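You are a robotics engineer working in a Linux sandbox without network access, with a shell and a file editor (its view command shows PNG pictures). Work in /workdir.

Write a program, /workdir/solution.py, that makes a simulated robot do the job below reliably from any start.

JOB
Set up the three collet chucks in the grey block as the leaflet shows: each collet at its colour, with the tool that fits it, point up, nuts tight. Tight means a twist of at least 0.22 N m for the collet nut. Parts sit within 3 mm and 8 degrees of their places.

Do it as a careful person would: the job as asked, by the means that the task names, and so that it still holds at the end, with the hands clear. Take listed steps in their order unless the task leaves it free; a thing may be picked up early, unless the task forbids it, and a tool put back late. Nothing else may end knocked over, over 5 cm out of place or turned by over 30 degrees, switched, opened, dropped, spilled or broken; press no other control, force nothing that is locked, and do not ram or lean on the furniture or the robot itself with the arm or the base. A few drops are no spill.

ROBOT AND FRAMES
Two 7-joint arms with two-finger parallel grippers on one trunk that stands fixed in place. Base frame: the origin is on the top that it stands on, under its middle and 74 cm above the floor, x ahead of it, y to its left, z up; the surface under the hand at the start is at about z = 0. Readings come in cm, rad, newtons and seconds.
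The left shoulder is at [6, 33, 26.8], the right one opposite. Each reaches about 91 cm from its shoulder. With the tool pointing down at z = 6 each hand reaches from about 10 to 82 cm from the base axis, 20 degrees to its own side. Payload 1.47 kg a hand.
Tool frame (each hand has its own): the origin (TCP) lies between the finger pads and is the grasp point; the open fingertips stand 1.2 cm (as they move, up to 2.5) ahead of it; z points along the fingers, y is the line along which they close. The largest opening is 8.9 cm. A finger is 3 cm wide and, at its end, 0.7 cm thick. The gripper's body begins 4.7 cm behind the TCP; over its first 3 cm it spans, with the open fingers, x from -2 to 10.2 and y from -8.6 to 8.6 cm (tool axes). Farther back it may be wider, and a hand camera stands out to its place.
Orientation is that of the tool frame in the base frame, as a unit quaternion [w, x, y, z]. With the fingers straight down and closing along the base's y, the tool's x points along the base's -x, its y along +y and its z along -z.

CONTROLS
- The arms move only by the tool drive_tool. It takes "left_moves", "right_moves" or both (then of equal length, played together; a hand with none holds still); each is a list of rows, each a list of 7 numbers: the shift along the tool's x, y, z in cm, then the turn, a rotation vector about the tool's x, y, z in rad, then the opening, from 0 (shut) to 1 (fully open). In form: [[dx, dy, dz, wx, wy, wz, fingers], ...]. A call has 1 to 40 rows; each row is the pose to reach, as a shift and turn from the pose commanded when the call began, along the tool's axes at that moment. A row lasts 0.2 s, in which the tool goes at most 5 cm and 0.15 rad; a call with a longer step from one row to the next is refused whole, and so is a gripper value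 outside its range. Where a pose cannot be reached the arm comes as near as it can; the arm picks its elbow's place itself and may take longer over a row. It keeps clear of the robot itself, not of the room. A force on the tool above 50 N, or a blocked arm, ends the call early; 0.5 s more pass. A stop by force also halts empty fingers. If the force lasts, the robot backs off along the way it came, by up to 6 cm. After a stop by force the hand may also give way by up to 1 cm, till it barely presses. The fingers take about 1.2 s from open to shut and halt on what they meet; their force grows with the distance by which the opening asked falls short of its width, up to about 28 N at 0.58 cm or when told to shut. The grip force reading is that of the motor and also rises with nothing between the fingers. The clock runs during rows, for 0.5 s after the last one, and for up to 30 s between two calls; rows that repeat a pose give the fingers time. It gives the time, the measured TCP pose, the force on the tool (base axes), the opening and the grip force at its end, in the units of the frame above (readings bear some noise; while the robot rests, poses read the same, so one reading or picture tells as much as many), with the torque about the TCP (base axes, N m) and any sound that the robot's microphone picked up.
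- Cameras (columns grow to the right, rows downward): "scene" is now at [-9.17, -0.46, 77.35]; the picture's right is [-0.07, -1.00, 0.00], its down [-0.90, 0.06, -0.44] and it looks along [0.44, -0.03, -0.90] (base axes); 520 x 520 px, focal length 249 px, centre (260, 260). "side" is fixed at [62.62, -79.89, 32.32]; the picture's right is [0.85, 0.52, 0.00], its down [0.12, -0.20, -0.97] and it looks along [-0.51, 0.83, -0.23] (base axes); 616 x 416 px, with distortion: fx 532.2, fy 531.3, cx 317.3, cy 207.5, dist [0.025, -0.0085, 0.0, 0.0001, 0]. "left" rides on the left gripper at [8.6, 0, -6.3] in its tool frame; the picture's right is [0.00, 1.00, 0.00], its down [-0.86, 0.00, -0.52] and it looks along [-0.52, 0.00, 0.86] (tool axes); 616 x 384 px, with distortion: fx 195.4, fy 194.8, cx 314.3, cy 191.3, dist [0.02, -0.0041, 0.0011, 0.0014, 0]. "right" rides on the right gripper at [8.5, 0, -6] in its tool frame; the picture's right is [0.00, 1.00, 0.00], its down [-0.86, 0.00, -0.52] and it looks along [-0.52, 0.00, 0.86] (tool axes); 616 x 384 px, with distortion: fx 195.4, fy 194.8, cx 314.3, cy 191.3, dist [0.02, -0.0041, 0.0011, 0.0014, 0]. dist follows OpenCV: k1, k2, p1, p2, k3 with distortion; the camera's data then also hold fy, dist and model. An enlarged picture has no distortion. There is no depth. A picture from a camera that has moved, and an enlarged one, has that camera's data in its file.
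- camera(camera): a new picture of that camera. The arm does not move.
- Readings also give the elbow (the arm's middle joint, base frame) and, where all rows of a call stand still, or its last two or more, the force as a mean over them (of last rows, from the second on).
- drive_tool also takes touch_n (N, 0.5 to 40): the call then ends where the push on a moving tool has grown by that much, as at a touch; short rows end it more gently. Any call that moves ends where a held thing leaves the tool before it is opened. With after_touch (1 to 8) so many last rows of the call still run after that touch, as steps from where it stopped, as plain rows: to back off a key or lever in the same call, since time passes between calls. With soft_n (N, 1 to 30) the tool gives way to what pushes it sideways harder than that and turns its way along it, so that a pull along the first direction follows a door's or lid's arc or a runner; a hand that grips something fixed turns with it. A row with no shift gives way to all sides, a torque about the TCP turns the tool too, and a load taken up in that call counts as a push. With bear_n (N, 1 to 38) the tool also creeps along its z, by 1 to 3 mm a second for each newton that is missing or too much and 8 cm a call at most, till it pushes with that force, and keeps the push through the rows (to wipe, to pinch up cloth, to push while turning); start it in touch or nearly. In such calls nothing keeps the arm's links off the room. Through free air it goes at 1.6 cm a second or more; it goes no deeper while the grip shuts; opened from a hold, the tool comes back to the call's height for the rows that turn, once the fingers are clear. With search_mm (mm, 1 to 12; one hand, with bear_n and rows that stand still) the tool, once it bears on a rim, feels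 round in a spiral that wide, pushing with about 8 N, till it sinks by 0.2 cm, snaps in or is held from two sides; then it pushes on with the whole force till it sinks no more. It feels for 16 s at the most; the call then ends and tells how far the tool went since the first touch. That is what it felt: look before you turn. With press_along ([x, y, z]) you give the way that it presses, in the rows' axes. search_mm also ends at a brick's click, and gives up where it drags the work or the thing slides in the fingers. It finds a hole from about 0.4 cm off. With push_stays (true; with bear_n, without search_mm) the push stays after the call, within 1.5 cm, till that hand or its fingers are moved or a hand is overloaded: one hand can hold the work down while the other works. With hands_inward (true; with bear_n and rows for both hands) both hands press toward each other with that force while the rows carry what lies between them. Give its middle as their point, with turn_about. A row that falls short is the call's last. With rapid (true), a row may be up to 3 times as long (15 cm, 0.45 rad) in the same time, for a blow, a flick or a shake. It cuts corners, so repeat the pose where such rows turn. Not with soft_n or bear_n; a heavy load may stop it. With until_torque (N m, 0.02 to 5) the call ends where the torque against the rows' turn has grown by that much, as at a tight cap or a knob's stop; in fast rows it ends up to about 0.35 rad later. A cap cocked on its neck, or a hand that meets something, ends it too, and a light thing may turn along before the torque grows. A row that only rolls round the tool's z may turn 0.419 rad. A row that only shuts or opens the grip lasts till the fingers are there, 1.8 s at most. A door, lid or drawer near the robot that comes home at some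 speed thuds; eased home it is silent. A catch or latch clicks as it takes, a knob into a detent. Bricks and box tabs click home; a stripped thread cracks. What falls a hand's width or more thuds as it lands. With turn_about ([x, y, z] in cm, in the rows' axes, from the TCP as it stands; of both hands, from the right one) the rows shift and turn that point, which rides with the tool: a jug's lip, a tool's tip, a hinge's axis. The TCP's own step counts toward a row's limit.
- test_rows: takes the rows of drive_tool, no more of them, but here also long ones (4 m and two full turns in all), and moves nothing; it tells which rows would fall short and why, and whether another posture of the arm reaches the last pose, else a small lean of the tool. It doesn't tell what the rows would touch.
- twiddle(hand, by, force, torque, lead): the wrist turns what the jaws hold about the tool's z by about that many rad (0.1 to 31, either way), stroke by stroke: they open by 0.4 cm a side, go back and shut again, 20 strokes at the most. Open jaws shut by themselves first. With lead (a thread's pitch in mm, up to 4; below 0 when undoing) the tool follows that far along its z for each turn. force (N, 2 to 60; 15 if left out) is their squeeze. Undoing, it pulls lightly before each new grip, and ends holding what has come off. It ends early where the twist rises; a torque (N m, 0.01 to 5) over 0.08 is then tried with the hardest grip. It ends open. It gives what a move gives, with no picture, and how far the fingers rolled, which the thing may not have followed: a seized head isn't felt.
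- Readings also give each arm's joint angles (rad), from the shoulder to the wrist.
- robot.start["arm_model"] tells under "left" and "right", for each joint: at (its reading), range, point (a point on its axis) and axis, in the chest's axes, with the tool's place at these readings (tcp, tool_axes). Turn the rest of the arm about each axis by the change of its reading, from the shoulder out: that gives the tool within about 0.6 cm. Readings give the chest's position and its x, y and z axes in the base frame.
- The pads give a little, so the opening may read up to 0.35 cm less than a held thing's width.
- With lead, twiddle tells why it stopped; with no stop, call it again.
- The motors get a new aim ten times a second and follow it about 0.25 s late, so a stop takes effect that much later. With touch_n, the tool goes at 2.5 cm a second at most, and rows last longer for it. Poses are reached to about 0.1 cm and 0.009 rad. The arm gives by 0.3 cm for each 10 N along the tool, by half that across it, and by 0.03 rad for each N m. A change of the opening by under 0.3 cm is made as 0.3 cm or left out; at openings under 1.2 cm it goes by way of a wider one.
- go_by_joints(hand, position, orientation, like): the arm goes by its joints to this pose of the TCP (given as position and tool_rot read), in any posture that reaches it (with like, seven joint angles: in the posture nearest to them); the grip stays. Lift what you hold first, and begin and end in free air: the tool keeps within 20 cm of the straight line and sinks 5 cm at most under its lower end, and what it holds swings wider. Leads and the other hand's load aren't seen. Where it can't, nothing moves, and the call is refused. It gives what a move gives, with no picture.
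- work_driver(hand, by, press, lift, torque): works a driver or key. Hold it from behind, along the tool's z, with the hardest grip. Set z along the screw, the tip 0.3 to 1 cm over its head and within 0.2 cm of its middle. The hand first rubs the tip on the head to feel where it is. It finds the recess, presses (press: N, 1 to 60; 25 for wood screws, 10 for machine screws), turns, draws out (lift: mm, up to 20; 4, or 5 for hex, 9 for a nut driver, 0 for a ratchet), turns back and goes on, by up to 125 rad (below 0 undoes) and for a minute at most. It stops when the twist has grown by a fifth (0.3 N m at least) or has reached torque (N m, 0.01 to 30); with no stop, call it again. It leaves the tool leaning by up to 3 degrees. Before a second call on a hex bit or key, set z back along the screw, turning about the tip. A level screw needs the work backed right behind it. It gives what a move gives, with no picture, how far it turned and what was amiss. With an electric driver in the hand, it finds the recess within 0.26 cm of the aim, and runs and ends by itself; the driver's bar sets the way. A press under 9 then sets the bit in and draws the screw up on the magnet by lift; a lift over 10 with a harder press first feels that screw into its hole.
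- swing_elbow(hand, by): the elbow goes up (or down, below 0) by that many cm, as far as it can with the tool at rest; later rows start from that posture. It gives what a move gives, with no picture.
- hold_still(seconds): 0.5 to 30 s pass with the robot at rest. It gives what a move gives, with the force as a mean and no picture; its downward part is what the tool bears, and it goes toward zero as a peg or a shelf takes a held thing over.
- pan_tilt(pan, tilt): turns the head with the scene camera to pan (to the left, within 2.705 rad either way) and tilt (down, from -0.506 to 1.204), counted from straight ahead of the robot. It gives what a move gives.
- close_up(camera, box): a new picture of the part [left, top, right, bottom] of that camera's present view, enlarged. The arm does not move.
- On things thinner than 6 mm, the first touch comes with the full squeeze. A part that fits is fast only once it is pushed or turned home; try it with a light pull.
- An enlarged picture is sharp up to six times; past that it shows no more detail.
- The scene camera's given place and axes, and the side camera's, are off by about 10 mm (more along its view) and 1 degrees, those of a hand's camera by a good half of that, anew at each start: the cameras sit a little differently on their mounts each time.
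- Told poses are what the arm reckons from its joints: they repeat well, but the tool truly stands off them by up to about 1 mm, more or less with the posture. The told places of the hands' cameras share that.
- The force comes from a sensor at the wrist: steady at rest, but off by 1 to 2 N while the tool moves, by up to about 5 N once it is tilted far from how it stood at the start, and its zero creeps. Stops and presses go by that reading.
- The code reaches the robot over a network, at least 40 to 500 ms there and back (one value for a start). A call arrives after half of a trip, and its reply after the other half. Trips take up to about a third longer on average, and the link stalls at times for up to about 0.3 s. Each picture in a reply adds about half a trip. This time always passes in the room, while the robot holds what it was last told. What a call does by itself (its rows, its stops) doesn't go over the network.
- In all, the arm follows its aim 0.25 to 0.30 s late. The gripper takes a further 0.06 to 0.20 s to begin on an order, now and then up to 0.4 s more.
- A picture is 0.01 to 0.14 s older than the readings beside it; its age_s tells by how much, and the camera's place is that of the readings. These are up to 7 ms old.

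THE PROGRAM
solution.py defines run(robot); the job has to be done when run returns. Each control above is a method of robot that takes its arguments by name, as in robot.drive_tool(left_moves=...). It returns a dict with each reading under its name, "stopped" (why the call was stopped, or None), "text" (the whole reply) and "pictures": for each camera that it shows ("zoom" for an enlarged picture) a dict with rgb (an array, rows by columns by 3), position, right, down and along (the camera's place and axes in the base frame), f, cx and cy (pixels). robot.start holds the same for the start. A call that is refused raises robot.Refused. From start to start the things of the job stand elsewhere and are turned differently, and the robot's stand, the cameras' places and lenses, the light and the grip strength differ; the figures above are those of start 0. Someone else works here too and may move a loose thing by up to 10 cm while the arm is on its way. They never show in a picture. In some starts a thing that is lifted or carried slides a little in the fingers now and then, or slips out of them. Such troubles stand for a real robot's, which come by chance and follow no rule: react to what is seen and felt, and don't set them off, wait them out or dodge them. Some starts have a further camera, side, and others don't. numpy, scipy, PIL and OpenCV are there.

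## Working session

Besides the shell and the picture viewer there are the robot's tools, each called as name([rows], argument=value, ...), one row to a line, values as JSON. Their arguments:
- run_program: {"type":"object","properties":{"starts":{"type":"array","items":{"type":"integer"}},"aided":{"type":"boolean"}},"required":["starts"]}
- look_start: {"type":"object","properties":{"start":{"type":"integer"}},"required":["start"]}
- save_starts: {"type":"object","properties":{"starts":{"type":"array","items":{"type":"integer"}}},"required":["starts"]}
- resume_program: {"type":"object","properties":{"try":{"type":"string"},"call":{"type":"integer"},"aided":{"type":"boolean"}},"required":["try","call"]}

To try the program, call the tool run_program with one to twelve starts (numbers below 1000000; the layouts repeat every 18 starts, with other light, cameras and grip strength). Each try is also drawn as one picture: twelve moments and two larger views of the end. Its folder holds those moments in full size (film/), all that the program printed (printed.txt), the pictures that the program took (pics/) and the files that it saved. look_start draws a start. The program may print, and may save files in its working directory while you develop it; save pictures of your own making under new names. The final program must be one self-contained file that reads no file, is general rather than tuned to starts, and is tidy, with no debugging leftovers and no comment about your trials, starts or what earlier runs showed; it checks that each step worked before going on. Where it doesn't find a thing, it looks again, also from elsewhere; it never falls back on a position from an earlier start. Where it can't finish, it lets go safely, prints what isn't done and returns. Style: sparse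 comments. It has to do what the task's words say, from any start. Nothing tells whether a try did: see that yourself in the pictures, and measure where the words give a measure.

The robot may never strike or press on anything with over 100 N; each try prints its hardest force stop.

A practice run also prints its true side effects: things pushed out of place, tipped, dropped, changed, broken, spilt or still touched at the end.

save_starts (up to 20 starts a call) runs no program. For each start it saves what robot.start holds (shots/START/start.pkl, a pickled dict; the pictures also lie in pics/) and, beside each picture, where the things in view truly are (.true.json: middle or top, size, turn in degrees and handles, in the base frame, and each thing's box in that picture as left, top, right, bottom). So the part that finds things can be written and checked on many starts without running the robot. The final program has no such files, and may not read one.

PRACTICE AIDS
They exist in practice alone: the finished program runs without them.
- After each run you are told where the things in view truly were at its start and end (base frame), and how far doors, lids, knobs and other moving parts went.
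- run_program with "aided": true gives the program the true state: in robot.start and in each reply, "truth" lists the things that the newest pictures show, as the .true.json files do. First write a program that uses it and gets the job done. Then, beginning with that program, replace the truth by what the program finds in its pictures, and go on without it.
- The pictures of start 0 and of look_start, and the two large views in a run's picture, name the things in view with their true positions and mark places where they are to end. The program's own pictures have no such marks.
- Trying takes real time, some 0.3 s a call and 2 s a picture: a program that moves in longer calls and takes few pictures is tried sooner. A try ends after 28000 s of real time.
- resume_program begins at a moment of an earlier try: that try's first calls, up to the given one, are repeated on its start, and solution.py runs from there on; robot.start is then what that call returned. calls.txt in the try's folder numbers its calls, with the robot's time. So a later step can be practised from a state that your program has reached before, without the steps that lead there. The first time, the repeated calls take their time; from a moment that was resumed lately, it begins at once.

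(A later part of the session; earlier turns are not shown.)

```bash
cd /workdir; cat src/g_world.py src/f_fit.py
```

```text
# ---------------------------------------------------------------- keeping track of the things

class Thing:
    """A shape at pose T, known to about error cm. It rests on the table unless it has a holder."""

    def __init__(self, shape, T, error=0.1, holder=None, merit=0.0):
        self.shape, self.T, self.error, self.holder = shape, T, error, holder
        self.merit, self.support = merit, 0.0

    middle = property(lambda self: apply(self.T, self.shape.middle))
    axis = property(lambda self: self.T[:3, 2])
    upright = property(lambda self: self.T[2, 2] > 0.9)

    def solids(self, doubt=1.0):
        return [Solid(self.T @ T, half, min(self.error, doubt)) for T, half in self.shape.bulk]


def stances(shape, view, spot, floor):
    """Groups of poses in which a shape can rest at that height with its key material at that pixel, and their odds."""
    def placed(turn):
        T = shape.settled(pose(turn=turn), floor) if shape.round else pose(turn=turn)
        anchor = apply(T, shape.anchor)
        return shifted(T, view.at_height(spot, anchor[2]) - anchor)

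    if not shape.round:
        yaws = range(0, 180, 6) if shape.key == WOOD else range(-40, 41, 5)
        return [(1, [placed(rot(Z * rad(yaw))) for yaw in yaws])]
    lean = rot(Y * rad(80 if shape is CHUCK else 90))
    groups = [(0.95 if shape is CHUCK else 0.8, [placed(rot(Z * rad(half + yaw)) @ lean) for yaw in range(0, 180, 15)])
              for half in (0, 180)]
    groups.append((0.8 if shape in TOOLS else 1, [placed(rot(Z * rad(yaw))) for yaw in range(0, 180, 15 if shape is CHUCK else 180)]))
    return groups + ([(0.8, [placed(rot(X * np.pi))])] if shape is NUT or shape in COLLETS else [])


class World:
    def __init__(self):
        self.things, self.in_rack, self.fallen = [], list(TOOLS), set()
        self.confirmed, self.earlier, self.doubted = [], [], []
        self.due = {shape: shape.count for shape in [BLOCK, LEAFLET, CARRIER, RACK, CHUCK, NUT] + COLLETS + TOOLS}

    def every(self, shape):
        return [thing for thing in self.things if thing.shape is shape]

    def missing(self, shape):
        return len(self.every(shape)) < self.due[shape]

    def expect_in_rack(self, shape, there):
        self.in_rack = [tool for tool in TOOLS if (there if tool is shape else tool in self.in_rack)]

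    def solids(self, *left_out):
        return [solid for thing in self.things if thing not in left_out for solid in thing.solids()]

    def backdrop(self, view, *left_out):
        """The material that each pixel should show without those things."""
        image = np.where(view.on_table, TABLE, UNKNOWN).astype(np.uint8)
        things = [thing for thing in self.things if thing not in left_out]
        for thing in sorted(things, key=lambda t: (t.shape.round, -norm(t.middle - view.T[:3, 3]))):
            if thing.shape in (BLOCK, LEAFLET):
                rim = thing.shape.paint(np.zeros_like(image), view, thing.T, 1)
                image[cv2.dilate(rim, np.ones((7, 7))) > 0] = UNKNOWN if thing.shape is LEAFLET else SLATE
            if thing.shape is not LEAFLET:
                thing.shape.paint(image, view, thing.T)
        image[view.blocked] = UNKNOWN
        return image

    def masks(self, view, thing):
        """What lies behind the thing in this picture, and what hides it."""
        eye = view.T[:3, 3]
        sight = np.linspace(eye, thing.middle, 20)
        hidden = view.covered([s for s in view.robot if s.distance(sight).min() < thing.shape.span + 1]).astype(np.uint8)
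        for other in self.things:
            if other is not thing and other.shape.round and norm(other.middle - eye) < norm(thing.middle - eye):
                other.shape.paint(hidden, view, other.T, 1)
        return self.backdrop(view, thing), cv2.dilate(hidden, np.ones((5, 5))) > 0

    def berth(self, shape, T):
        """The height that a thing there rests on, and how much of its length is sunk in a hole."""
        for stand in self.things if shape.round else []:
            x, y, _ = apply(inverse(stand.T) @ T, shape.middle)
            half_x, half_y, top = TOPS.get(stand.shape, (0, 0, 0))
            if abs(x) < half_x and abs(y) < half_y:
                if T[2, 2] > 0.9 and stand.shape is CARRIER and shape is CHUCK:
                    return 0.6, 4.8
                if T[2, 2] > 0.9 and stand.shape is RACK and shape in TOOLS and np.hypot(x, wrap(y, RACK_PITCH)) < 0.5:
                    return 0.5, 2.5
                return top * (shape in self.fallen), 0.0
        return 0.0, 0.0

    def floors(self, shape, view, spot):
        """The heights that a thing seen at that pixel may rest on; one that has fallen may lie on top of another."""
        return [0.0] + [TOPS[t.shape][2] for t in self.things if shape in self.fallen and t.shape in TOPS
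                        and clearance(view.at_height(spot, TOPS[t.shape][2] + shape.span)[None], 0, t.solids(), 9) < 2 * shape.span]

    def refine(self, thing, view, reach):
        """Fits a resting thing's pose to the picture's edges. Gives the share of its outline that they bear out."""
        shape, start, middle = thing.shape, thing.T, thing.middle
        lying = abs(start[2, 2]) < 0.9
        floor, sunk = self.berth(shape, start)
        across = unit(np.cross(Z, thing.axis))

        def moved(p):
            T = shifted(turned(turned(start, thing.axis * p[4], middle), Z * p[2] + across * p[3], middle), (p[0], p[1], 0))
            return shape.settled(T, floor) if shape.round else T

        spread = (1, 1, 0.2 * (lying or shape is CHUCK or not shape.round), *[0.15 * (lying and shape is CHUCK)] * 2)
        p, support = fit(view, shape.cut(sunk), moved, spread, reach, self.masks(view, thing))
        thing.T = point_forward(view, shape, moved(p)) if lying and shape in TOOLS else moved(p)
        for other in self.things:
            if other.holder is thing:
                other.T = thing.T @ inverse(start) @ other.T
        return support

    def register(self, view):
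        """Makes a picture and the grey block agree; the less certain one gives way more."""
        for block in self.every(BLOCK):
            known, error = block.T, view.error_at(block.middle)
            if view.inside(view.project(block.middle)) and self.refine(block, view, 0.3 + error + block.error) > 0.5:
                weight = block.error ** 2 / (block.error ** 2 + error ** 2)
                turn, eye = swing(known[:3, 0], block.T[:3, 0]), view.T[:3, 3]
                known = turned(shifted(known, weight * (block.T - known)[:3, 3]), weight * turn, block.middle)
                block.error = min(block.error, max(0.8 * error, np.sqrt(weight) * error))
                view.T = turned(view.T, swing(unit(block.middle - eye), unit(apply(known, BLOCK.middle) - eye)), eye)
            block.T = known

    def observe(self, view):
        """Brings what is known up to date with a picture. Things seen better than before are found afresh."""
        self.register(view)
        self.confirmed, self.earlier = [], []
        for thing in [t for t in self.things if not t.holder and t.shape is not BLOCK]:
            if not view.inside(view.project(thing.middle), -view.scale(thing.middle) * thing.shape.span / 2):
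                continue
            error = view.error_at(thing.middle)
            match = Evidence(view, self.backdrop(view, thing)).match(thing.shape, [thing.T], 0.3 + error + thing.error)
            if match.seen > (0.45 if thing.shape is LEAFLET else 0.85):
                if match.share < 0.15 and match.bare > 0.5:
                    self.things.remove(thing)
                elif match.share < 0.3 or error < 0.8 * thing.error or norm(match.T - thing.T) > 0.5 + error + thing.error:
                    self.things.remove(thing)
                    self.earlier.append(thing)
                else:
                    self.confirmed.append(thing)
        for shapes in ([BLOCK], [LEAFLET], [CARRIER, RACK], [NUT, CHUCK, TOOLS[2]], *([s] for s in COLLETS + TOOLS[:2])):
            self.discover(view, shapes)
            for thing in [t for t in self.earlier if t.shape in shapes]:
                if self.missing(thing.shape) and all(norm(t.middle - thing.middle) > thing.shape.radius
                                                     for t in self.things if t.shape in shapes):
                    self.things.append(thing)
            if RACK in shapes:
                self.stock_rack(view)

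    def stock_rack(self, view):
        """Puts the tools that have not been taken yet in the drill block's holes."""
        rack = next((thing for thing in self.confirmed if thing.shape is RACK), None)
        if not rack or not self.in_rack:
            return
        holes = [rack.T @ pose((0, k * RACK_PITCH, 0.5)) for k in (-1, 0, 1)]
        earlier = [thing for thing in self.things if thing.shape in self.in_rack]
        self.things = [thing for thing in self.things if thing not in earlier]
        evidence = Evidence(view, self.backdrop(view))
        shares = {shape: np.array([evidence.match(shape, [T], 0.2).share for T in holes]) for shape in self.in_rack + [BORE]}
        for tool in earlier:
            shares[tool.shape] += [0.6 * tool.merit * (norm((tool.T - T)[:3, 3]) < 2) for T in holes]
        order = max(itertools.permutations(range(3)),
                    key=lambda holes: sum(shares[shape][k] for shape, k in zip(self.in_rack + [BORE] * 2, holes)))
        for shape, k in zip(self.in_rack, order):
            if shape in self.fallen and shares[BORE][k] > max(0.3, shares[shape][k]):
                self.expect_in_rack(shape, False)
            else:
                self.things.append(Thing(shape, holes[k], rack.error, rack, shares[shape][k]))

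    def discover(self, view, shapes):
        """Adds the things of these shapes (with one key material) that the picture shows and that were not expected."""
        missing = [s for s in shapes if self.missing(s) and s not in self.in_rack]
        shapes = [s for s in shapes if s in missing or self.due[s] and s not in TOOLS + [BLOCK, LEAFLET]]
        if not shapes:
            return
        evidence = Evidence(view, self.backdrop(view))
        for spot in evidence.spots(shapes[0], 4 + 3 * len(shapes), 0.07 if missing else 0.3):
            thing = self.explain(view, evidence, shapes, spot)
            if thing and sum(t.shape is thing.shape and norm(t.middle - thing.middle) < 2.5 for t in self.doubted) < 2:
                if not self.missing(thing.shape):
                    stale = [t for t in self.every(thing.shape) if t not in self.confirmed and not t.holder]
                    if not stale or thing.support < 0.7:
                        continue
                    self.things.remove(min(stale, key=lambda t: norm(t.middle - thing.middle)))
                self.things.append(thing)
                self.confirmed.append(thing)
                evidence = Evidence(view, self.backdrop(view))

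    def has_room(self, thing):
        """Tells whether a thing can be there, given those that are sure; chucks and tools may stand in their stands."""
        def nested(a, b):
            return a.upright and (a.shape is CHUCK and b.shape is CARRIER or a.shape in self.in_rack and b.shape is RACK)

        sure = [t for t in self.things if t in self.confirmed or t.holder or t.shape in (BLOCK, LEAFLET)]
        solids = [solid for t in sure if not (nested(t, thing) or nested(thing, t)) for solid in t.solids(0)]
        return clearance(thing.middle + np.outer((-0.3, 0, 0.3), thing.axis * thing.shape.length), 0, solids) > 0

    def explain(self, view, evidence, shapes, spot):
        """The thing that best accounts for what the picture shows at that spot, if any does."""
        matches = []
        for shape in shapes:
            again = [(1.05, [t.T]) for t in self.earlier if t.shape is shape
                     and norm(view.project(apply(t.T, shape.anchor)) - spot) < 0.5 * shape.span * view.scale(t.middle)]
            for odds, poses in sum((stances(shape, view, spot, floor) for floor in self.floors(shape, view, spot)), again):
                match = evidence.match(shape, poses, 0.3 * shape.span + 0.4 * np.ptp(shape.keyed, axis=0).max())
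                if match.share > 0.1:
                    T = shape.settled(match.T, self.berth(shape, match.T)[0]) if shape.round else match.T
                    match = evidence.match(shape, [T], 0.15 * shape.span)
                    if match.share > 0.25 and match.seen > (0.25 if shape is LEAFLET else 0.75):
                        matches.append((odds, match))
        best, top = None, max([odds * match.gain for odds, match in matches], default=0)
        for odds, match in matches:
            if odds * match.gain < 0.65 * top:
                continue
            shape = match.shape
            thing = Thing(shape, match.T, view.error_at(apply(match.T, shape.middle)) + 0.5 * (1 - match.seen))
            thing.support = self.refine(thing, view, 0.12 * shape.span)
            thing.merit = odds * match.gain * thing.support
            least = 0.45 if shape.round else 0.35 if shape is LEAFLET else 0.57
            plain = thing.support > least and thing.support + min(match.share, 0.8) - match.clutter > 0.8
            if plain and self.has_room(thing) and (best is None or thing.merit > best.merit):
                best = thing
        return best


# ---------------------------------------------------------------- fitting shapes to pictures

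def lookup(image, uv):
    uv = np.clip(np.round(uv), 0, np.array(image.shape[1::-1]) - 1).astype(int)
    return image[uv[..., 1], uv[..., 0]]


def nudge(p):
    return pose(p[:3], rot(p[3:6]))


class Edges:
    """Points on a shape's outlines, and where the picture shows an edge within reach (cm) of each."""

    def __init__(self, view, shape, seen, reach, behind=None, hidden=None):
        self.view = view
        scale = view.f / max(3.0, apply(seen, shape.middle)[2])
        self.points, self.normals, inner, outer = self.sample(view, shape, seen, behind)
        at = view.pixels(apply(seen, self.points))
        keep = view.inside(at, 4) & (inner != outer)
        if hidden is not None:
            keep &= ~lookup(hidden, at)
        self.points, self.normals, at, inner, outer = (a[keep] for a in (self.points, self.normals, at, inner, outer))
        self.expected, self.scale, self.inner, self.outer = len(at), scale, inner, outer
        self.found, self.weights = at, np.zeros(len(at))
        if len(at):
            self.search(at, inner, outer, max(2.0, reach * scale))

    @staticmethod
    def sample(view, shape, seen, behind):
        drawn = list(shape.outlines(view, seen))
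        order = np.zeros(view.size[::-1], np.uint8)
        for k, (_, uv, _) in enumerate(drawn):
            fill(order, uv, k + 1)
        materials = np.array([TABLE] + [piece[0] for piece in drawn])
        parts = []
        for k, (material, uv, corners) in enumerate(drawn):
            sides = np.roll(uv, -1, 0) - uv
            lengths = np.maximum(norm(sides, axis=1), 1e-6)
            ends = np.cumsum(lengths)
            along = np.arange(1.5, ends[-1], max(3, ends[-1] / 300))
            side = np.searchsorted(ends, along)
            share = 1 - (ends[side] - along) / lengths[side]
            points = corners[side] + share[:, None] * (np.roll(corners, -1, 0) - corners)[side]
            normals = unit(sides[side, ::-1] * (1, -1))
            at = view.pixels(apply(seen, points))
            beyond = lookup(order, at + 2 * normals)
            outer = materials[beyond]
            if behind is not None:
                outer = np.where(beyond == 0, lookup(behind, at + 2 * normals), outer)
            keep = (lookup(order, at - 1.5 * normals) == k + 1) & (beyond <= k) & (points[:, 2] > shape.sunk)
            parts.append((points[keep], normals[keep], np.full(keep.sum(), material), outer[keep]))
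        return (np.concatenate(column) for column in zip(*parts))

    def search(self, at, inner, outer, reach):
        offsets = np.arange(-reach - 4, reach + 4.01, 0.5)
        along = self.normals[:, ::-1] * (1, -1)
        profile = 0
        for aside in (-1.2, 0, 1.2):
            uv = (at[:, None] + offsets[:, None] * self.normals[:, None] + aside * along[:, None]).astype(np.float32)
            profile = profile + cv2.remap(self.view.tones, uv[..., 0], uv[..., 1], cv2.INTER_LINEAR,
                                          borderMode=cv2.BORDER_REPLICATE) / 3
        contrast = SHADES[inner] - SHADES[outer]
        coloured = np.isin(inner, COLOURED) | np.isin(outer, COLOURED)
        contrast = unit(contrast - 0.8 * coloured[:, None] * contrast.mean(1, keepdims=True))
        drop = -2 * gaussian_filter1d(np.einsum("ntc,nc->nt", profile, contrast), 2, axis=1, order=1)
        vague = (inner == STEEL) & (outer != DARK) & ~coloured | (outer == UNKNOWN)
        drop = np.where(vague[:, None], np.abs(drop), drop)
        peaks = (drop >= np.roll(drop, 1, 1)) & (drop > np.roll(drop, -1, 1)) & (np.abs(offsets) <= reach)
        merit = np.where(peaks, np.minimum(drop, 0.12 + 0.3 * drop), 0) * np.exp(-0.7 * (offsets / reach) ** 2)
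        best, rows = np.clip(merit.argmax(1), 1, len(offsets) - 2), np.arange(len(at))
        a, b, c = (drop[rows, best + k] for k in (-1, 0, 1))
        off = offsets[best] + 0.25 * np.clip((a - c) / np.minimum(a - 2 * b + c, -1e-6), -2, 2)
        self.found = at + off[:, None] * self.normals
        self.weights = np.where(merit.max(1) > 0.012, np.clip(b / 0.06, 0, 1), 0)

    def misses(self, seen):
        return ((self.view.pixels(apply(seen, self.points)) - self.found) * self.normals).sum(1)

    def support(self, seen, even=False):
        """The share of the outline that lies on edges of the picture; if even, short ends count as much as long sides."""
        on = (np.abs(self.misses(seen)) < 0.8 + 0.03 * self.scale) * np.minimum(1, 2 * self.weights)
        if not even:
            return on.sum() / max(self.expected, 20)
        sides = np.round(np.arctan2(*self.normals.T) * 2 / np.pi).astype(int) % 4
        return (np.bincount(sides, on, 4) / np.maximum(np.bincount(sides, minlength=4), 4)).mean()


def adjust(all_edges, place, spread, p, tolerance):
    """The parameters p (expected within spread of zero) for which the pose place(p) puts the outlines on their edges."""
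    def misses(q):
        return np.concatenate([edges.misses(place(q)) for edges in all_edges])

    spread = np.asarray(spread, float)
    sure = np.concatenate([edges.weights * min(1, 40 / (edges.expected + 1)) for edges in all_edges])
    for leeway in (2 * tolerance, tolerance):
        r = misses(p)
        J = np.transpose([(misses(p + 1e-3 * spread * axis) - r) / 1e-3 if s else 0 * r
                          for s, axis in zip(spread, np.eye(len(p)))])
        relative, step = p / np.maximum(spread, 1e-9), 0 * p
        for _ in range(4):
            weighted = J.T * sure / (1 + ((r + J @ step) / leeway) ** 2) / 0.5 ** 2
            step = -np.linalg.solve(weighted @ J + np.eye(len(p)), weighted @ r + relative)
        p = p + step * spread
    return p


def fit(view, shape, place, spread, reach, masks, even=False):
    """Fits the parameters of the shape's pose place(p) to the picture. Gives them and their support."""
    p, back = np.zeros(len(spread)), inverse(view.T)
    for near in (reach, 0.7 * reach, 0.45 * reach, 0.25 * reach + 0.03, 0.1 * reach + 0.05, 0.08):
        edges = Edges(view, shape, back @ place(p), near, *masks)
        p = adjust([edges], lambda q: back @ place(q), spread, p, max(0.6, 0.3 * near * edges.scale))
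    return p, edges.support(back @ place(p), even)


def fit_pose(view, shape, starts, frame, spread, reach, masks, enough=2.0, even=False):
    """The best fit from any of the starts (the likeliest first), and its support.

    spread tells how far the shape may shift along and turn about the frame's axes, and spin about its own."""
    best = 0.0, starts[0]
    for rank, start in enumerate(starts):
        def moved(p):
            return frame @ nudge(p) @ inverse(frame) @ start @ pose(turn=rot(Z * p[6]))

        p, support = fit(view, shape, moved, spread, reach, masks, even)
        if support > best[0] + 0.02 + 0.002 * rank:
            best = support, moved(p)
        if support > enough:
            break
    return best[::-1]


def spun_to_slots(view, T):
    """The chuck's pose T, spun so that its slots lie on the edges that the picture shows round its flange."""
    light = np.log(cv2.GaussianBlur(view.tones.mean(2), (0, 0), 1) + 0.03)
    outward, eye = np.array([heading(rad(a)) for a in range(360)]), apply(inverse(T), view.T[:3, 3])
    rings = [(radius, z, side * Z) for radius in (1.85, 2.05) for z, side in ((6.7, 1), (4.8, -1))]
    shank, score = [Solid.rod(2 * Z, 9.6 * Z, 1.55)], 0
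    for radius, z, normal in rings + [(2.3, 5.0, outward), (2.3, 6.5, outward)]:
        ring = radius * outward + z * Z
        rays, uv = unit(eye - ring), view.project(apply(T, ring)).astype(np.float32)
        seen = ((rays * normal).sum(1) > 0.2) & view.inside(uv, 2) & ~lookup(view.blocked, uv)
        seen &= clearance(np.linspace(ring, ring + 5 * rays, 12, axis=1), 0, shank) > 0.08
        shades = cv2.remap(light, uv[None, :, 0], uv[None, :, 1], cv2.INTER_LINEAR)[0]
        change = np.sqrt(ramp(np.abs(gaussian_filter1d(shades, 1.5, order=1, mode="wrap")), 0, 0.15))
        change = gaussian_filter1d(np.where(seen, change, 0.3), 1.5, mode="wrap")
        half = round(np.degrees(np.arcsin(0.805 / radius)))
        score = score + sum(np.roll(change, -a) for a in (90 - half, 90 + half, 270 - half, 270 + half))
    return T @ pose(turn=rot(Z * rad(score.argmax())))


def point_forward(view, shape, T):
    """A lying tool's pose T, turned end for end if the picture shows its flutes beginning on the foot's side."""
    middle, axis = apply(T, shape.middle), T[:3, 2]
    across, angles = unit(np.cross(axis, view.T[:3, 3] - middle)), np.linspace(-1, 1, 21)[:, None]
    ring = shape.radius * (np.cos(angles) * np.cross(across, axis) + np.sin(angles) * across)
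    uv = view.project(middle + np.linspace(-2.6, 2.6, 131)[:, None, None] * axis + ring).astype(np.float32)
    seen = view.inside(uv) & ~lookup(view.blocked, uv)
    light = np.log(cv2.remap(view.tones.mean(2), uv, None, cv2.INTER_LINEAR) + 0.1)
    change = np.abs(gaussian_filter1d(light, 3, axis=0, order=1) - gaussian_filter1d(light, 12, axis=0, order=1)).mean(1)
    if seen.mean() > 0.95 and change[15:50].max() > 1.3 * change[-50:-15].max():
        return T @ pose(Z * shape.length, rot(X * np.pi))
    return T


def mount_from_fingers(views, mount):
    """The camera's true pose in the tool frame, from pictures of its own fingers, and how well they bear it out."""
    def outline(view, mount, reach):
        view.T = view.tool @ mount
        return Edges(view, fingers_shape(view.width), inverse(mount), reach, None, view.linkage())

    aside = np.arange(-1.35, 1.4, 0.15)
    shifts, score = np.array(list(itertools.product(aside, aside, np.arange(-3.25, 3.3, 0.25)))), 0
    for view in views:
        edges = outline(view, mount, 0)
        light = cv2.GaussianBlur(np.minimum(view.tones.mean(2), 0.9), (0, 0), 0.05 * edges.scale)
        uv = view.pixels(apply(inverse(mount), edges.points[::4]) - shifts[:, None])
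        out = 0.1 * edges.scale * edges.normals[::4]
        score = score + ((lookup(light, uv + out) - lookup(light, uv - out)) * view.inside(uv)).mean(1)
    mount, p = mount @ pose(shifts[score.argmax()]), np.zeros(6)
    for reach in (0.2, 0.14, 0.1, 0.07, 0.06):
        all_edges = [outline(view, mount @ nudge(p), reach) for view in views]
        tolerance = max(0.5, 0.3 * reach * all_edges[0].scale)
        p = adjust(all_edges, lambda q: inverse(mount @ nudge(q)), [1] * 3 + [0.012] * 3, p, tolerance)
    return mount @ nudge(p), np.mean([edges.support(inverse(mount @ nudge(p))) for edges in all_edges])


class Evidence:
    """What each pixel tells for each material, beyond what the known things (the backdrop) account for."""

    def __init__(self, view, backdrop):
        self.view, self.open = view, (backdrop == TABLE).astype(np.float32)
        self.gains = view.likeness - np.take_along_axis(view.likeness, backdrop[None], 0)
        self.gains = np.where(backdrop == TABLE, self.gains, np.maximum(self.gains, 0))
        self.gains[TABLE] = (view.likeness[TABLE] - 1) * self.open
        self.seen = (backdrop != UNKNOWN).astype(np.float32)

    def spots(self, shape, count, least):
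        """Pixels that show most of the shape's key material."""
        size = 0.6 if shape is BLOCK else np.clip(np.ptp(shape.keyed, axis=0)[:2].min() / 3, 0.3, 4)
        height = min(shape.anchor[2], 2.5 if shape.round else 20)
        view, found = self.view, []
        blur = np.clip(size * view.scale(view.at_height(view.size / 2, height)), 1.5, 40)
        small = cv2.resize(np.maximum(self.gains[shape.key], 0), None, fx=1.5 / blur, fy=1.5 / blur, interpolation=cv2.INTER_AREA)
        small = cv2.GaussianBlur(small, (0, 0), 1.5)
        for _ in range(count):
            v, u = np.unravel_index(small.argmax(), small.shape)
            if small[v, u] < least:
                break
            found.append((np.array([u, v]) + 0.5) * blur / 1.5 - 0.5)
            cv2.circle(small, (int(u), int(v)), 5, 0, -1)
        return found

    def match(self, shape, poses, reach):
        """The best of the poses, each shifted level by up to reach: its gain (cm2), its share of a full match, itself."""
        view, middle = self.view, np.mean([apply(T, shape.middle) for T in poses], 0)
        eye, scale = view.T[:3, 3], 28 / shape.span
        spread = max(norm(apply(T, shape.middle) - middle) for T in poses)
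        half, slide = int(36 + spread * scale), int(np.ceil(reach * scale))
        aimed = pose(eye, rot(swing(view.T[:3, 2], unit(middle - eye))) @ view.T[:3, :3])
        lens = Lens(aimed, scale * norm(middle - eye), (half, half), (2 * half + 1,) * 2)
        side = 2 * (half + slide) + 1
        fine = (np.stack(np.meshgrid(*[np.arange(2 * side)] * 2, indexing="xy"), -1) - side + 0.5) / 2 / lens.f
        uv = view.project(apply(aimed, 10 * np.dstack([fine, np.ones(fine.shape[:2])]))).astype(np.float32)

        def warped(image):
            return cv2.resize(cv2.remap(image, uv, None, cv2.INTER_LINEAR), (side, side), interpolation=cv2.INTER_AREA)

        gains = {m: warped(self.gains[m]) for m in {TABLE} | {piece[0] for piece in shape.pieces}}
        worth = {TABLE: 0.5, STEEL: 0.6, HOLE: 0.7, **dict.fromkeys((RED, BLUE, YELLOW), 2.0)}
        best = None
        for T in poses:
            stencil = shape.paint(np.zeros(lens.size, np.uint8), lens, T)
            masks = {m: stencil == m for m in gains}
            masks[TABLE] = masks[TABLE] & (cv2.dilate(stencil, np.ones((9, 9))) > 0)
            score = sum(worth.get(m, 1) * cv2.matchTemplate(gains[m], mask.astype(np.float32), cv2.TM_CCORR)
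                        for m, mask in masks.items() if mask.any())
            if best is None or score.max() > best[0]:
                best = score.max(), np.unravel_index(score.argmax(), score.shape), T, masks
        gain, (v, u), T, masks = best
        window = np.s_[v:v + 2 * half + 1, u:u + 2 * half + 1]
        due = sum(worth.get(m, 1) * (0.4 if m == STEEL else 1) * mask for m, mask in masks.items() if m != TABLE)
        shown = (due * warped(self.open)[window]).sum() / due.sum()
        centre = apply(T, shape.middle)
        moved = lens.at_height(lens.project(centre) + (u - slide, v - slide), centre[2])
        seen, bare = ((due * warped(image)[window]).sum() / due.sum() for image in (self.seen, self.gains[TABLE] + self.open))
        return Match(shape, shifted(T, moved - centre), gain / scale ** 2, gain / due.sum() / max(shown, 0.5),
                     seen, bare, -gains[TABLE][window][masks[TABLE]].mean())


Match = namedtuple("Match", "shape T gain share seen bare clutter")
```

```bash
cd /workdir; cat src/c_hand.py; cat dev.py sab.py
```

```text
# ---------------------------------------------------------------- planning an arm's moves

EMPTY = np.zeros((0, 4))
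Stance = namedtuple("Stance", "T q width load")  # load: balls that cover what is held, in the tool frame
Plan = namedtuple("Plan", "cost route way q")  # way: the poses that lead to the route (None: by joints); q: the posture there


class Route:
    """Tool poses to follow with the fingers that wide, the cost of choosing them, and whatever the caller wants back."""

    def __init__(self, cost, poses, width=OPENING, tag=None):
        self.cost, self.poses, self.width, self.tag = cost, poses, width, tag

    def dearer(self, by):
        return Route(self.cost + by, self.poses, self.width, self.tag)

    def steps(self, n=4):
        out = [self.poses[0]]
        for A, B in zip(self.poses, self.poses[1:]):
            shift, spin = B[:3, 3] - A[:3, 3], rotvec(A[:3, :3].T @ B[:3, :3])
            out += [pose(A[:3, 3] + shift * k / n, A[:3, :3] @ rot(spin * k / n)) for k in range(1, n + 1)]
        return np.array(out)


def place_balls(T, balls):
    return np.einsum("...ij,kj->...ki", T[..., :3, :3], balls[:, :3]) + T[..., None, :3, 3]


def lowest_point(T, width, load=EMPTY):
    balls = np.vstack([gripper_balls(width), load])
    return (place_balls(T, balls)[..., 2] - balls[:, 3]).min(-1)


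def hand_gap(T, solids, width, load=EMPTY):
    """Room to spare round a hand at poses T; the bulky parts ask for more than the fingertips."""
    balls = gripper_balls(width)
    balls[:, 3] += np.where(balls[:, 3] < 0.6, 0, np.where(balls[:, 3] < 1.5, 0.2, 0.5))
    balls = np.vstack([balls, load])
    centres = place_balls(T, balls)
    return np.minimum(clearance(centres, balls[:, 3], solids), (centres[..., 2] - balls[:, 3]).min(-1))


class Planner:
    """Finds ways from a stance to routes. solids are avoided on the way there, near along the route itself."""

    def __init__(self, hand, stance, solids, near):
        self.chain, self.stance, self.solids, self.near = hand.chain, stance, solids, near
        self.robot_parts = POLE + hand.other.body()

    def gap(self, T):
        return hand_gap(T, self.solids, self.stance.width, self.stance.load)

    def self_gap(self, T, width):
        balls = gripper_balls(width)
        return clearance(place_balls(T, balls), balls[:, 3], self.chain.column + self.robot_parts)

    def arm_gap(self, q, solids):
        """Room to spare round the arm's links."""
        chain = self.chain
        centres, radii = chain.balls(q), chain.radii
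        room = clearance(centres[:, 1:], radii[1:], solids + self.robot_parts)
        room = np.minimum(room, (centres[..., 2] - radii).min(1))
        own = clearance(centres[:, 5:], radii[5:], chain.column)
        balls = gripper_balls(OPENING)[-5:]
        hand = np.concatenate([place_balls(chain.tools(q), balls), centres[:, 7:]], 1)
        gaps = norm(hand[:, :, None] - centres[:, None, :3], axis=-1) - radii[:3]
        fold = (gaps - np.concatenate([balls[:, 3], radii[7:]])[:, None]).min((1, 2))
        return np.minimum(np.minimum(room, own), fold + 2) - 1.5

    def follow(self, q, paths):
        """The postures that the arm takes along paths (n, steps, 4, 4), and which paths it keeps to."""
        postures, kept = [], np.ones(len(q), bool)
        least = min(0.06, self.chain.margin(self.stance.q) - 0.02)
        for k in range(paths.shape[1]):
            after, miss = self.chain.solve(q, paths[:, k], 3)
            kept &= (miss < 0.4) & (np.abs(after - q).max(1) < 0.7) & (self.chain.margin(after) > least)
            q = after
            postures.append(q)
        return np.stack(postures, 1), kept

    def posture_cost(self, Q):
        """Cost of postures (n, steps, 7) along routes; infinite where the arm has no room."""
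        gap = self.arm_gap(Q.reshape(-1, 7), self.near).reshape(Q.shape[:2]).min(1)
        elbow = self.chain.balls(Q[:, -1])[:, 3, 2]
        return (np.where(gap > 0, 0.2 * np.maximum(0, 4 - gap), np.inf) + 0.02 * np.maximum(0, 50 - elbow)
                + 4 * np.maximum(0, 0.5 - self.chain.margin(Q).min(1))
                + 2 * np.maximum(0, 0.5 - np.abs(Q[..., 5]).min(1)) + 4 * (Q[:, -1, 5] < 0))

    def arc(self, B, long_way, rise, steep):
        """Round the arm's base to B, higher by rise; a steep arc goes straight up first and straight down last."""
        A, base = self.stance.T, self.chain.base
        a, b = A[:3, 3] - base, B[:3, 3] - base
        spin = wrap(bearing(B[:3, 1]) - bearing(A[:3, 1]))
        spin -= long_way * 2 * np.pi * np.sign(spin)
        tilt = rotvec(A[:3, :3].T @ rot(-spin * Z) @ B[:3, :3])
        t = np.linspace(0, 1, 33)[1:, None]
        s = ramp(t, 1 / 8, 7 / 8) if steep else t
        azimuth = bearing(a) + s * (bearing(b) - bearing(a))
        radius = np.hypot(*a[:2]) * (1 - s) + np.hypot(*b[:2]) * s
        radius += np.maximum(0, 27 - radius) * np.sin(np.pi * s) * min(1, norm(a - b) / 25)
        level = a[2] + s * (b[2] - a[2])
        level += np.maximum(0, min(a[2], b[2]) + rise - level) * np.minimum(1, (8 if steep else 3) * np.minimum(t, 1 - t))
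        path = np.tile(np.eye(4), (len(s), 1, 1))
        path[:, :3, :3] = rot(s * spin * Z) @ A[:3, :3] @ rot(s * tilt)
        path[:, :3, 3] = base + np.hstack([radius * np.cos(azimuth), radius * np.sin(azimuth), level])
        return path

    def roomy(self, path):
        """Tells whether the hand has room all along a path; near a tight end, less will do."""
        path = np.concatenate([[self.stance.T], path])
        away = norm(path - path[[0, -1], None], axis=(2, 3))
        return all((gap > np.minimum(least, (gap[[0, -1], None] - 0.15 + 0.1 * away).min(0))).all()
                   for gap, least in ((self.gap(path), 1.2), (self.self_gap(path, self.stance.width), 2.0)))

    def straight_plans(self, routes):
        """Ways to the routes that keep the arm's posture."""
        start, tried = self.stance, []
        for route, long_way in itertools.product(routes, (0, 1)):
            for rise, steep in (0, 0), (3, 0), (3, 1), (7, 0), (7, 1), (12, 0), (12, 1), (20, 1), (30, 1):
                path = self.arc(route.poses[0], long_way, rise, steep)
                if self.roomy(path):
                    tried.append((route, path, 0.01 * rise))
                    break
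        if not tried:
            return []
        paths = np.array([np.concatenate([path, route.steps()]) for route, path, _ in tried])
        Q, kept = self.follow(np.tile(start.q, (len(tried), 1)), paths)
        plans, least = [], min(0, self.arm_gap(start.q[None], self.solids)[0] - 0.3)
        for k in np.flatnonzero(kept):
            route, path, cost = tried[k]
            transit = Q[k, :len(path)]
            if self.arm_gap(transit, self.solids).min() > least:
                cost += route.cost + self.posture_cost(Q[k, None, len(path):])[0] + 0.1 * np.abs(np.diff(transit, axis=0)).sum()
                plans.append(Plan(cost, route, path, transit[-1]))
        return plans

    def joint_plans(self, routes):
        """Postures from which the routes can be followed."""
        start = self.stance.q
        seeds = [np.vstack([start, self.chain.seeds(route.poses[-1])]) for route in routes]
        which = np.repeat(np.arange(len(routes)), len(seeds[0]))
        paths = np.array([route.steps()[::-1] for route in routes])[which]
        q, miss = self.chain.solve(np.vstack(seeds), paths[:, 0], 30)
        good = np.flatnonzero((miss < 0.1) & (self.chain.margin(q) > 0.06))
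        if not len(good):
            return []
        Q, kept = self.follow(q[good], paths[good])
        cost = self.posture_cost(Q[:, ::-1]) + 0.1 * np.abs(Q[:, -1] - start).sum(1) + np.where(kept, 0.3, np.inf)
        plans = []
        for k, route in enumerate(routes):
            mine, taken = np.flatnonzero(which[good] == k), []
            for j in mine[np.argsort(cost[mine])]:
                if len(taken) < 2 and all(norm(Q[j, -1] - other) > 0.6 for other in taken):
                    taken.append(Q[j, -1])
                    plans.append(Plan(route.cost + cost[j], route, None, Q[j, -1]))
        return plans

    def joint_way(self, goal):
        """Postures that lead to the goal posture through free air."""
        def gap(q):
            T = self.chain.tools(q)
            return np.min([self.gap(T) - 1.5, self.self_gap(T, self.stance.width) - 2.2, self.arm_gap(q, self.solids)], 0)

        def free(a, b):
            way = np.linspace(a, b, 3 + int(np.abs(b - a).max() / 0.07))
            leeway = [min(0, g) - 0.3 + 4 * np.abs(way - end).max(1) for g, end in zip(end_gaps, ends)]
            return (gap(way) > np.minimum(0.5, np.minimum(*leeway))).all()

        start = self.stance.q
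        ends = np.array([start, goal])
        end_gaps = gap(ends)
        if free(start, goal):
            return [goal]
        for rise in (6, 14, 24):
            a, b = self.chain.solve(ends, np.array([shifted(T, Z * rise) for T in self.chain.tools(ends)]), 15)[0]
            if free(a, b) and free(start, a) and free(b, goal):
                return [a, b, goal]
        rng = np.random.default_rng(0)
        for spread in (0.3, 0.6, 1.0, 1.4):
            vias = start + rng.uniform(0.2, 0.8, (80, 1)) * (goal - start) + rng.normal(0, spread, (80, 7))
            vias = vias[self.chain.margin(vias) > 0.15]
            vias = vias[gap(vias) > 2] if len(vias) else vias
            for via in sorted(vias, key=lambda v: norm(v - start) + norm(v - goal))[:15]:
                if free(start, via) and free(via, goal):
                    return [via, goal]
        return None

    def screen(self, routes):
        """The routes on which the hand itself has room, the cheapest first."""
        kept = []
        for width in {route.width for route in routes}:
            alike = [route for route in routes if route.width == width]
            steps = np.array([route.steps(2) for route in alike])
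            room, own = hand_gap(steps, self.near, width).min(1), self.self_gap(steps, width).min(1)
            kept += [route.dearer(1.5 * max(0, 0.8 - r) + 1.5 * max(0, 3.2 - o))
                     for route, r, o in zip(alike, room, own) if r > 0.08 and o > 1.6]
        return sorted(kept, key=lambda route: route.cost)

    def plans(self, routes, sequel=None, batch=16, effort=200):
        """Plans for the routes, the cheapest first. sequel(plan) is the cost of what has to follow a plan."""
        routes, fresh, rated = self.screen(routes)[:10 * batch], [], []
        for spent in range(effort):
            fresh.sort(key=lambda plan: plan.cost)
            rated.sort(key=lambda plan: plan.cost)
            hopes = [routes[0].cost + 1.5 if routes else np.inf, fresh[0].cost if fresh else np.inf,
                     rated[0].cost - 0.3 - 0.1 * spent if rated else np.inf]
            if min(hopes) == np.inf:
                return
            if hopes[2] == min(hopes):
                yield rated.pop(0)
            elif hopes[1] == min(hopes):
                plan = fresh.pop(0)
                rated.append(plan._replace(cost=plan.cost + (sequel(plan) if sequel else 0)))
            else:
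                first, routes = routes[:batch], routes[batch:]
                loaded = len(self.stance.load)
                fresh += self.straight_plans(first) if loaded else self.straight_plans(first[:6]) + self.joint_plans(first)


def paced(start, path, step=3.5, turn=0.13):
    """Rows of an even pace along a path, starting gently and ending at rest."""
    fine = [T for A, B in zip([start] + list(path), path) for T in between(A, B, step / 4, turn / 4)]
    rows, last = [], start
    for T, following in zip(fine, fine[1:]):
        off = inverse(last) @ following
        ease = min(1.0, 0.4 + 0.3 * len(rows))
        if norm(off[:3, 3]) > ease * step or norm(rotvec(off[:3, :3])) > ease * turn:
            rows.append(T)
            last = T
    return rows + [path[-1]] * 3


# ---------------------------------------------------------------- moving a hand

class Lost(Trouble):
    """A part has left the fingers."""

    def __init__(self, thing):
        super().__init__(f"the {thing.shape.name} slipped out of the fingers")
        self.thing = thing


class Hand:
    """One arm. aim is its commanded pose; held is the thing in its fingers, at pose grip in the tool frame."""

    def __init__(self, robot, name, readings):
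        start = robot.start
        self.robot, self.name, self.readings = robot, name, readings
        self.chain = Chain(start["arm_model"][name], pose(start["chest position"], np.transpose(start["chest axes"])))
        self.other, self.held, self.grip, self.grasp = None, None, None, 0.0
        self.aim, self.opening = self.T, min(1.0, self.width / OPENING)
        self.camera = Camera(self)

    @property
    def T(self):
        w, x, y, z = self.readings[self.name + "_tool_rot"]
        return pose(self.readings[self.name + "_position"], Rotation.from_quat([x, y, z, w]).as_matrix())

    q = property(lambda self: np.array(self.readings[self.name + "_joint angles"], float))
    width = property(lambda self: self.readings[self.name + "_width"])
    load = property(lambda self: self.held.shape.balls(self.grip) if self.held else EMPTY)
    stance = property(lambda self: Stance(self.aim, self.q, self.width, self.load))

    def call(self, control, /, **arguments):
        reply = getattr(self.robot, control)(**arguments)
        self.readings.update(reply)
        if self.held:
            self.held.T = self.T @ self.grip
            if "left the tool" in (reply["stopped"] or ""):
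                self.aim = self.T
                self.readings.update(self.robot.drive_tool(**{self.name + "_moves": self.rows([self.aim] * 4)}))
            if self.width < 0.5 * self.grasp:
                self.aim = self.T
                raise Lost(self.disown())
        return reply

    def hold(self, thing, grip):
        self.held, self.grip, self.grasp = thing, grip, self.width
        thing.T, thing.holder = self.T @ grip, self

    def disown(self):
        thing, self.held = self.held, None
        thing.holder = None
        return thing

    def rows(self, poses):
        back = inverse(self.aim)
        return [[*map(float, D[:3, 3]), *map(float, rotvec(D[:3, :3])), float(self.opening)]
                for D in (back @ T for T in poses)]

    def drive(self, poses, **options):
        """Plays the poses as rows. Tells whether the hand got to the last one."""
        while poses:
            count = next((k for k, T in enumerate(poses[:40])
                          if k and norm(rotvec(self.aim[:3, :3].T @ T[:3, :3])) > 2.4), 40)
            part, poses = poses[:count], poses[count:]
            reply = self.call("drive_tool", **{self.name + "_moves": self.rows(part)}, **options)
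            off = inverse(part[-1]) @ self.T
            arrived = not reply["stopped"] and norm(off[:3, 3]) < 0.6 and norm(rotvec(off[:3, :3])) < 0.05
            exact = arrived and norm(off[:3, 3]) < 0.15 and "bear_n" not in options
            self.aim = part[-1] @ pose(0.2 * off[:3, 3], rot(0.2 * rotvec(off[:3, :3]))) if exact else self.T
            if reply["stopped"] and not options and "left the tool" not in reply["stopped"]:
                raise Trouble(f"the {self.name} hand was stopped on its way")
            if not arrived:
                return False
        return True

    def feel(self, *goals, step=0.45, touch=4.0):
        """Goes from goal to goal until the hand touches something. Tells whether it got all the way."""
        poses = [T for A, B in zip((self.aim,) + goals, goals) for T in between(A, B, step, 0.05)]
        return self.drive(poses + [goals[-1]] * 2, touch_n=touch)

    def set_gap(self, width):
        self.opening = float(np.clip(width / OPENING, 0, 1))
        self.drive([self.aim] * 3)

    def rest(self, seconds=0.5):
        self.call("hold_still", seconds=seconds)

    def test(self, poses):
        keep = np.unique(np.linspace(0, len(poses) - 1, min(len(poses), 20)).round().astype(int))
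        return self.robot.test_rows(**{self.name + "_moves": self.rows([poses[k] for k in keep])})["text"]

    def in_reach(self, poses):
        return not poses or "every row is in reach" in self.test(poses)

    def arm(self, links=8):
        centres = self.chain.balls(self.q[None])[0]
        return self.chain.column + [Solid.ball(c, r + 1) for c, r in zip(centres[:links], self.chain.radii)]

    def body(self):
        """This arm and hand as solids for the other one to keep clear of."""
        balls = gripper_balls(self.width)
        balls = np.vstack([balls[balls[:, 3] > 1.1], [0, 0, 0, max(3.0, self.width / 2 + 1.5)]])
        return self.arm(None) + [Solid.ball(apply(self.T, ball[:3]), ball[3] + 1) for ball in balls]

    def go_by_joints(self, way, goal):
        postures = [q for a, b in zip([self.q] + way, way) for q in np.linspace(a, b, 2 + int(np.abs(b - a)[:6].max() / 1.1))[1:]]
        for q, target in zip(postures, list(self.chain.tools(np.array(postures)))[:-1] + [goal]):
            x, y, z, w = Rotation.from_matrix(target[:3, :3]).as_quat()
            try:
                reply = self.call("go_by_joints", hand=self.name, position=target[:3, 3].tolist(),
                                  orientation=[float(v) for v in (w, x, y, z)], like=q.tolist())
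            except self.robot.Refused:
                return False
            if reply["stopped"] or norm(self.T[:3, 3] - target[:3, 3]) > 0.5:
                self.aim = self.T
                raise Trouble(f"the {self.name} arm was stopped on its way")
            self.aim = target
        self.rest()
        return True

    def carry_out(self, plan, planner):
        """Tells whether the hand has come to the start of the plan's route and can follow it."""
        first, *rest = plan.route.poses
        if plan.way is not None:
            return self.in_reach([*plan.way, *rest]) and self.drive(paced(self.aim, plan.way))
        if rest and "no clear posture" in self.test(rest[-1:]):
            return False
        way = planner.joint_way(plan.q)
        return bool(way) and self.go_by_joints(way, first) and self.in_reach(rest)

    def go(self, routes, solids, near=None, sequel=None):
        """Moves to the first pose of the best route that can be followed. Gives that route, or None."""
        for _ in range(5):
            origin = self.stance
            planner = Planner(self, origin, solids, near or solids)
            for plan in itertools.islice(planner.plans(routes, sequel), 40):
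                if self.carry_out(plan, planner):
                    return plan.route
                if plan.way is None:
                    routes = [route for route in routes if route.poses is not plan.route.poses]
                if np.abs(self.q - origin.q).max() > 0.02:
                    break
            else:
                break
        return None


# ======== development harness
import pickle, time, sys, os, traceback
np.set_printoptions(precision=2,suppress=True,linewidth=170)
SHAPES={s.name:s for s in [BLOCK,LEAFLET,CARRIER,RACK,CHUCK,NUT]+COLLETS+TOOLS}
class Dev: truth=None; calls=0; pics=0; job=None; t0=time.time(); robot=None
def say(*a):
    with open('say.txt','a') as f: _print(f'[{Dev.calls} p{Dev.pics-1} {time.time()-Dev.t0:.0f}s]',*a,file=f)
_print=print
def print(*a): say('!!',*a); _print(*a)
def dump(**e):
    with open('log.pkl','ab') as f: pickle.dump(e,f)
class Counted:
    def __init__(s,r): s.r=r; s.start=r.start; s.Refused=r.Refused
    def __getattr__(s,n):
        f=getattr(s.r,n)
        def g(**a):
            Dev.calls+=1
            try: r=f(**a)
            except s.Refused as e: say('REFUSED',n,np.round(a.get('position',0),1),e); raise
            if n=='test_rows' and 'every row is in reach' not in r['text']: say('TEST',r['text'][r['text'].find('(row'):][:150].replace('\n',' '))
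            if r.get('stopped') and 'as much as was asked' not in r['stopped']: say('STOPPED',n,r['stopped'][:200],r['left_width'],r['right_width'])
            if 'search_mm' in a: say('SEARCH',r['left_position'],r['right_position'],[l for l in r['text'].split('\n') if not l.startswith(('left','right','chest','head','t:'))],r['stopped'])
            if n=='twiddle': say('twiddle',r[a['hand']+'_position'],r[a['hand']+'_joint angles'][6],r['text'].split('head pan')[-1][20:].replace('\n',' '))
            if r.get('truth'): Dev.truth=r['truth']
            snd=[l for l in r.get('text','').split('\n') if 'sound' in l or 'heard' in l]
            if snd: say(snd)
            return r
        return g
def shp(s): return s.name if s.name in SHAPES and SHAPES[s.name] is s else (s.name,s.key,s.pieces)
_take=Camera.take
def take(self,points):
    v=_take(self,points); h=self.hand; v.n=Dev.pics; Dev.pics+=1
    dump(tag=f'{sys._getframe(1).f_code.co_name} {h.name}',png=cv2.imencode('.png',v.rgb.astype('u1'))[1],f=v.f,centre=v.centre,T=v.T,tool=v.tool,width=v.width,n=v.n,tint=self.tint,
         robot=[(s.T,s.half,s.slack) for s in h.arm()+h.other.body()+POLE],state=state(Dev.job),calls=Dev.calls,truth=Dev.truth)
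    return v
Camera.take=take
def wrapf(owner,name,report):
    f=getattr(owner,name) if owner else globals()[name]
    def g(*a,**k):
        r=f(*a,**k); report(r,*a,**k); return r
    setattr(owner,name,g) if owner else globals().__setitem__(name,g)
def fitrep(r,view,shape,starts,frame,*a,**k):
    T,s=r; D=inverse(frame)@T@inverse(starts[0])@frame
    if sys._getframe(2).f_code.co_name!='sight': say(' fit',shape.name,'sup %.2f'%s,'foot',T[:3,3],'d',(T[:3,3]-starts[0][:3,3])@frame[:3,:3],'deg',np.degrees(rotvec(D[:3,:3])).round(1))
    dump(drawn=view.n,things=[(shp(shape),T)])
wrapf(None,'fit_pose',fitrep)
def obsrep(r,w,view,*a,**k):
    say('observe eye',view.T[:3,3].round(),'missing',[s.name for s in w.due if w.missing(s)]); dump(drawn=view.n,things=[(shp(t.shape),t.T) for t in w.things])
wrapf(World,'observe',obsrep)
def refrep(r,w,thing,view,reach):
    if sys._getframe(2).f_code.co_name!='explain': say(' refine',thing.shape.name,'sup %.2f'%r,thing.T[:3,3],vs(thing.shape,thing.T)); dump(drawn=view.n,things=[(shp(thing.shape),thing.T)])
wrapf(World,'refine',refrep)
wrapf(None,'mount_from_fingers',lambda r,*a:say('mount',r[0][:3,3],'%.2f'%r[1]))
def gorep(r,h,routes,*a,**k):
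    c=sys._getframe(2).f_code.co_name
    if c!='park' or not r: say('go',c,h.name,'FAILED' if not r else f'{r.poses[-1][:3,3].round(1)} yaw {np.degrees(bearing(-r.poses[-1][:3,0])):.0f} pitch {np.degrees(np.arcsin(r.poses[-1][2,0])):.0f} cost {r.cost:.1f}')
wrapf(Hand,'go',gorep)
def feelrep(r,h,*a,**k):
    if not r or h.held: say(' feel',r,'tcp',h.T[:3,3],'foot',h.held and h.held.T[:3,3],'F',h.readings[h.name+'_ft_force'],'w',h.width)
wrapf(Hand,'feel',feelrep)
TRUE={'collet chuck':CHUCK,'collet nut':NUT,**{s.name:s for s in COLLETS+TOOLS}}
def vs(shape,T,R=np.eye(3)):
    m=apply(T,shape.middle); c=[t for t in Dev.truth or [] if TRUE.get(t['name']) is shape]
    if not c: return ''
    t=min(c,key=lambda t:norm(t['centre']-m)); return f"true-est {(t['centre']-m)@R} tilt {t['tilt']}/{np.degrees(angle_between(T[:3,2],Z)):.1f}"+(f" yaw {wrap(rad(t['yaw']+90)-bearing(T[:,0]),np.pi)*57.3:.1f}" if shape is CHUCK else '')
_mg=Job.measure_grip
def mg(j,view):
    h=j.hand; R=h.T[:3,:3]; a=vs(h.held.shape,h.held.T,R); _mg(j,view); say(' GRIP prior',a,'| post',vs(h.held.shape,h.held.T,R))
Job.measure_grip=mg
_fp=fit_pose
def sightrep(r,j,socket,part,view,felt): say(' SIGHT',felt,part.shape.name,'sup %.2f'%r[1],'dz %.2f'%(r[0][2,3]-part.seat),vs(part.shape,r[0]))
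wrapf(Job,'sight',sightrep)
import io
def state(job):
    class P(pickle.Pickler):
        def persistent_id(s,o):
            if isinstance(o,Hand): return 'hand',o.name
            if isinstance(o,Shape) and SHAPES.get(o.name) is o: return 'shape',o.name
            if isinstance(o,type) and o.__name__ in('Thing','Shape','World','Socket','Part'): return 'class',o.__name__
        def reducer_override(s,o):
            if type(o) is Part: return Part,tuple(o)
            if type(o) in(Thing,Shape,World,Socket): return object.__new__,(type(o),),o.__dict__
            return NotImplemented
    b=io.BytesIO(); P(b).dump((job.__dict__,{h.name:(h.aim,h.opening,(h.held,h.grip,h.grasp),h.camera.mount,h.camera.tint,h.camera.calibrated) for h in job.hands})); return b.getvalue()
def restore(job,data):
    H={h.name:h for h in job.hands}
    class U(pickle.Unpickler):
        def persistent_load(s,p): return H[p[1]] if p[0]=='hand' else SHAPES[p[1]] if p[0]=='shape' else globals()[p[1]]
    d,hs=U(io.BytesIO(data)).load(); job.__dict__.update(d)
    for n,h in H.items(): h.aim,h.opening,(h.held,h.grip,h.grasp),h.camera.mount,h.camera.tint,h.camera.calibrated=hs[n]
def checkpoint(name):
    f=getattr(Job,name)
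    def g(job,socket,*a,**k):
        say('=====',name,socket.name,socket.filled); dump(checkpoint=Dev.calls,state=state(job)); return f(job,socket,*a,**k)
    setattr(Job,name,g)
checkpoint('fill'); checkpoint('tighten')
_init=Job.__init__
def init(job,robot):
    Dev.job=job; _init(job,robot)
    if RESUME:
        with open(RESUME[0],'rb') as f:
            while (e:=pickle.load(f)).get('checkpoint')!=RESUME[1]: pass
        restore(job,e['state']); Dev.calls=RESUME[1]
Job.__init__=init
RESUME=None
SABOTAGE=[]   # (socket name, stage): the part is dropped on the way, once
_insert=Job.insert
def insert(job,socket):
    key=socket.name,socket.filled
    if key in SABOTAGE:
        SABOTAGE.remove(key); h=job.hand; rng=np.random.default_rng(Dev.calls)
        to=job.seat_pose(socket,0)[:3,3]-h.aim[:3,3]; to[2]=0
        routes=[Route(rng.uniform(),[shifted(turned(h.aim,h.aim[:3,1]*rng.uniform(-.15,.15),h.aim[:3,3]),to*f+rng.normal(0,2,3)*(1,1,0)+Z*rng.uniform(1,6))],h.width) for f in [rng.uniform(.1,.9)]*12]
        h.go(routes,job.airspace()); say('SABOTAGE drop',h.held.shape.name,h.held.middle)
        h.robot.drive_tool(**{h.name+'_moves':[[0]*6+[min(1,h.width/OPENING+.2)]]*3}); h.set_gap(0)
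    return _insert(job,socket)
Job.insert=insert
_run=run
def run(robot):
    for n in('left','right'):
        if n not in robot.start['pictures']: robot.start['pictures'][n]=robot.camera(camera=n)['pictures'][n]
    _run(Counted(robot)); say('end')
_run2=run
def run(robot):
    rng=np.random.default_rng(int(robot.start['pictures']['right']['rgb'].sum()))
    SABOTAGE.extend((('red','blue','yellow')[rng.integers(3)],k) for k in range(4))
    _run2(robot)
```

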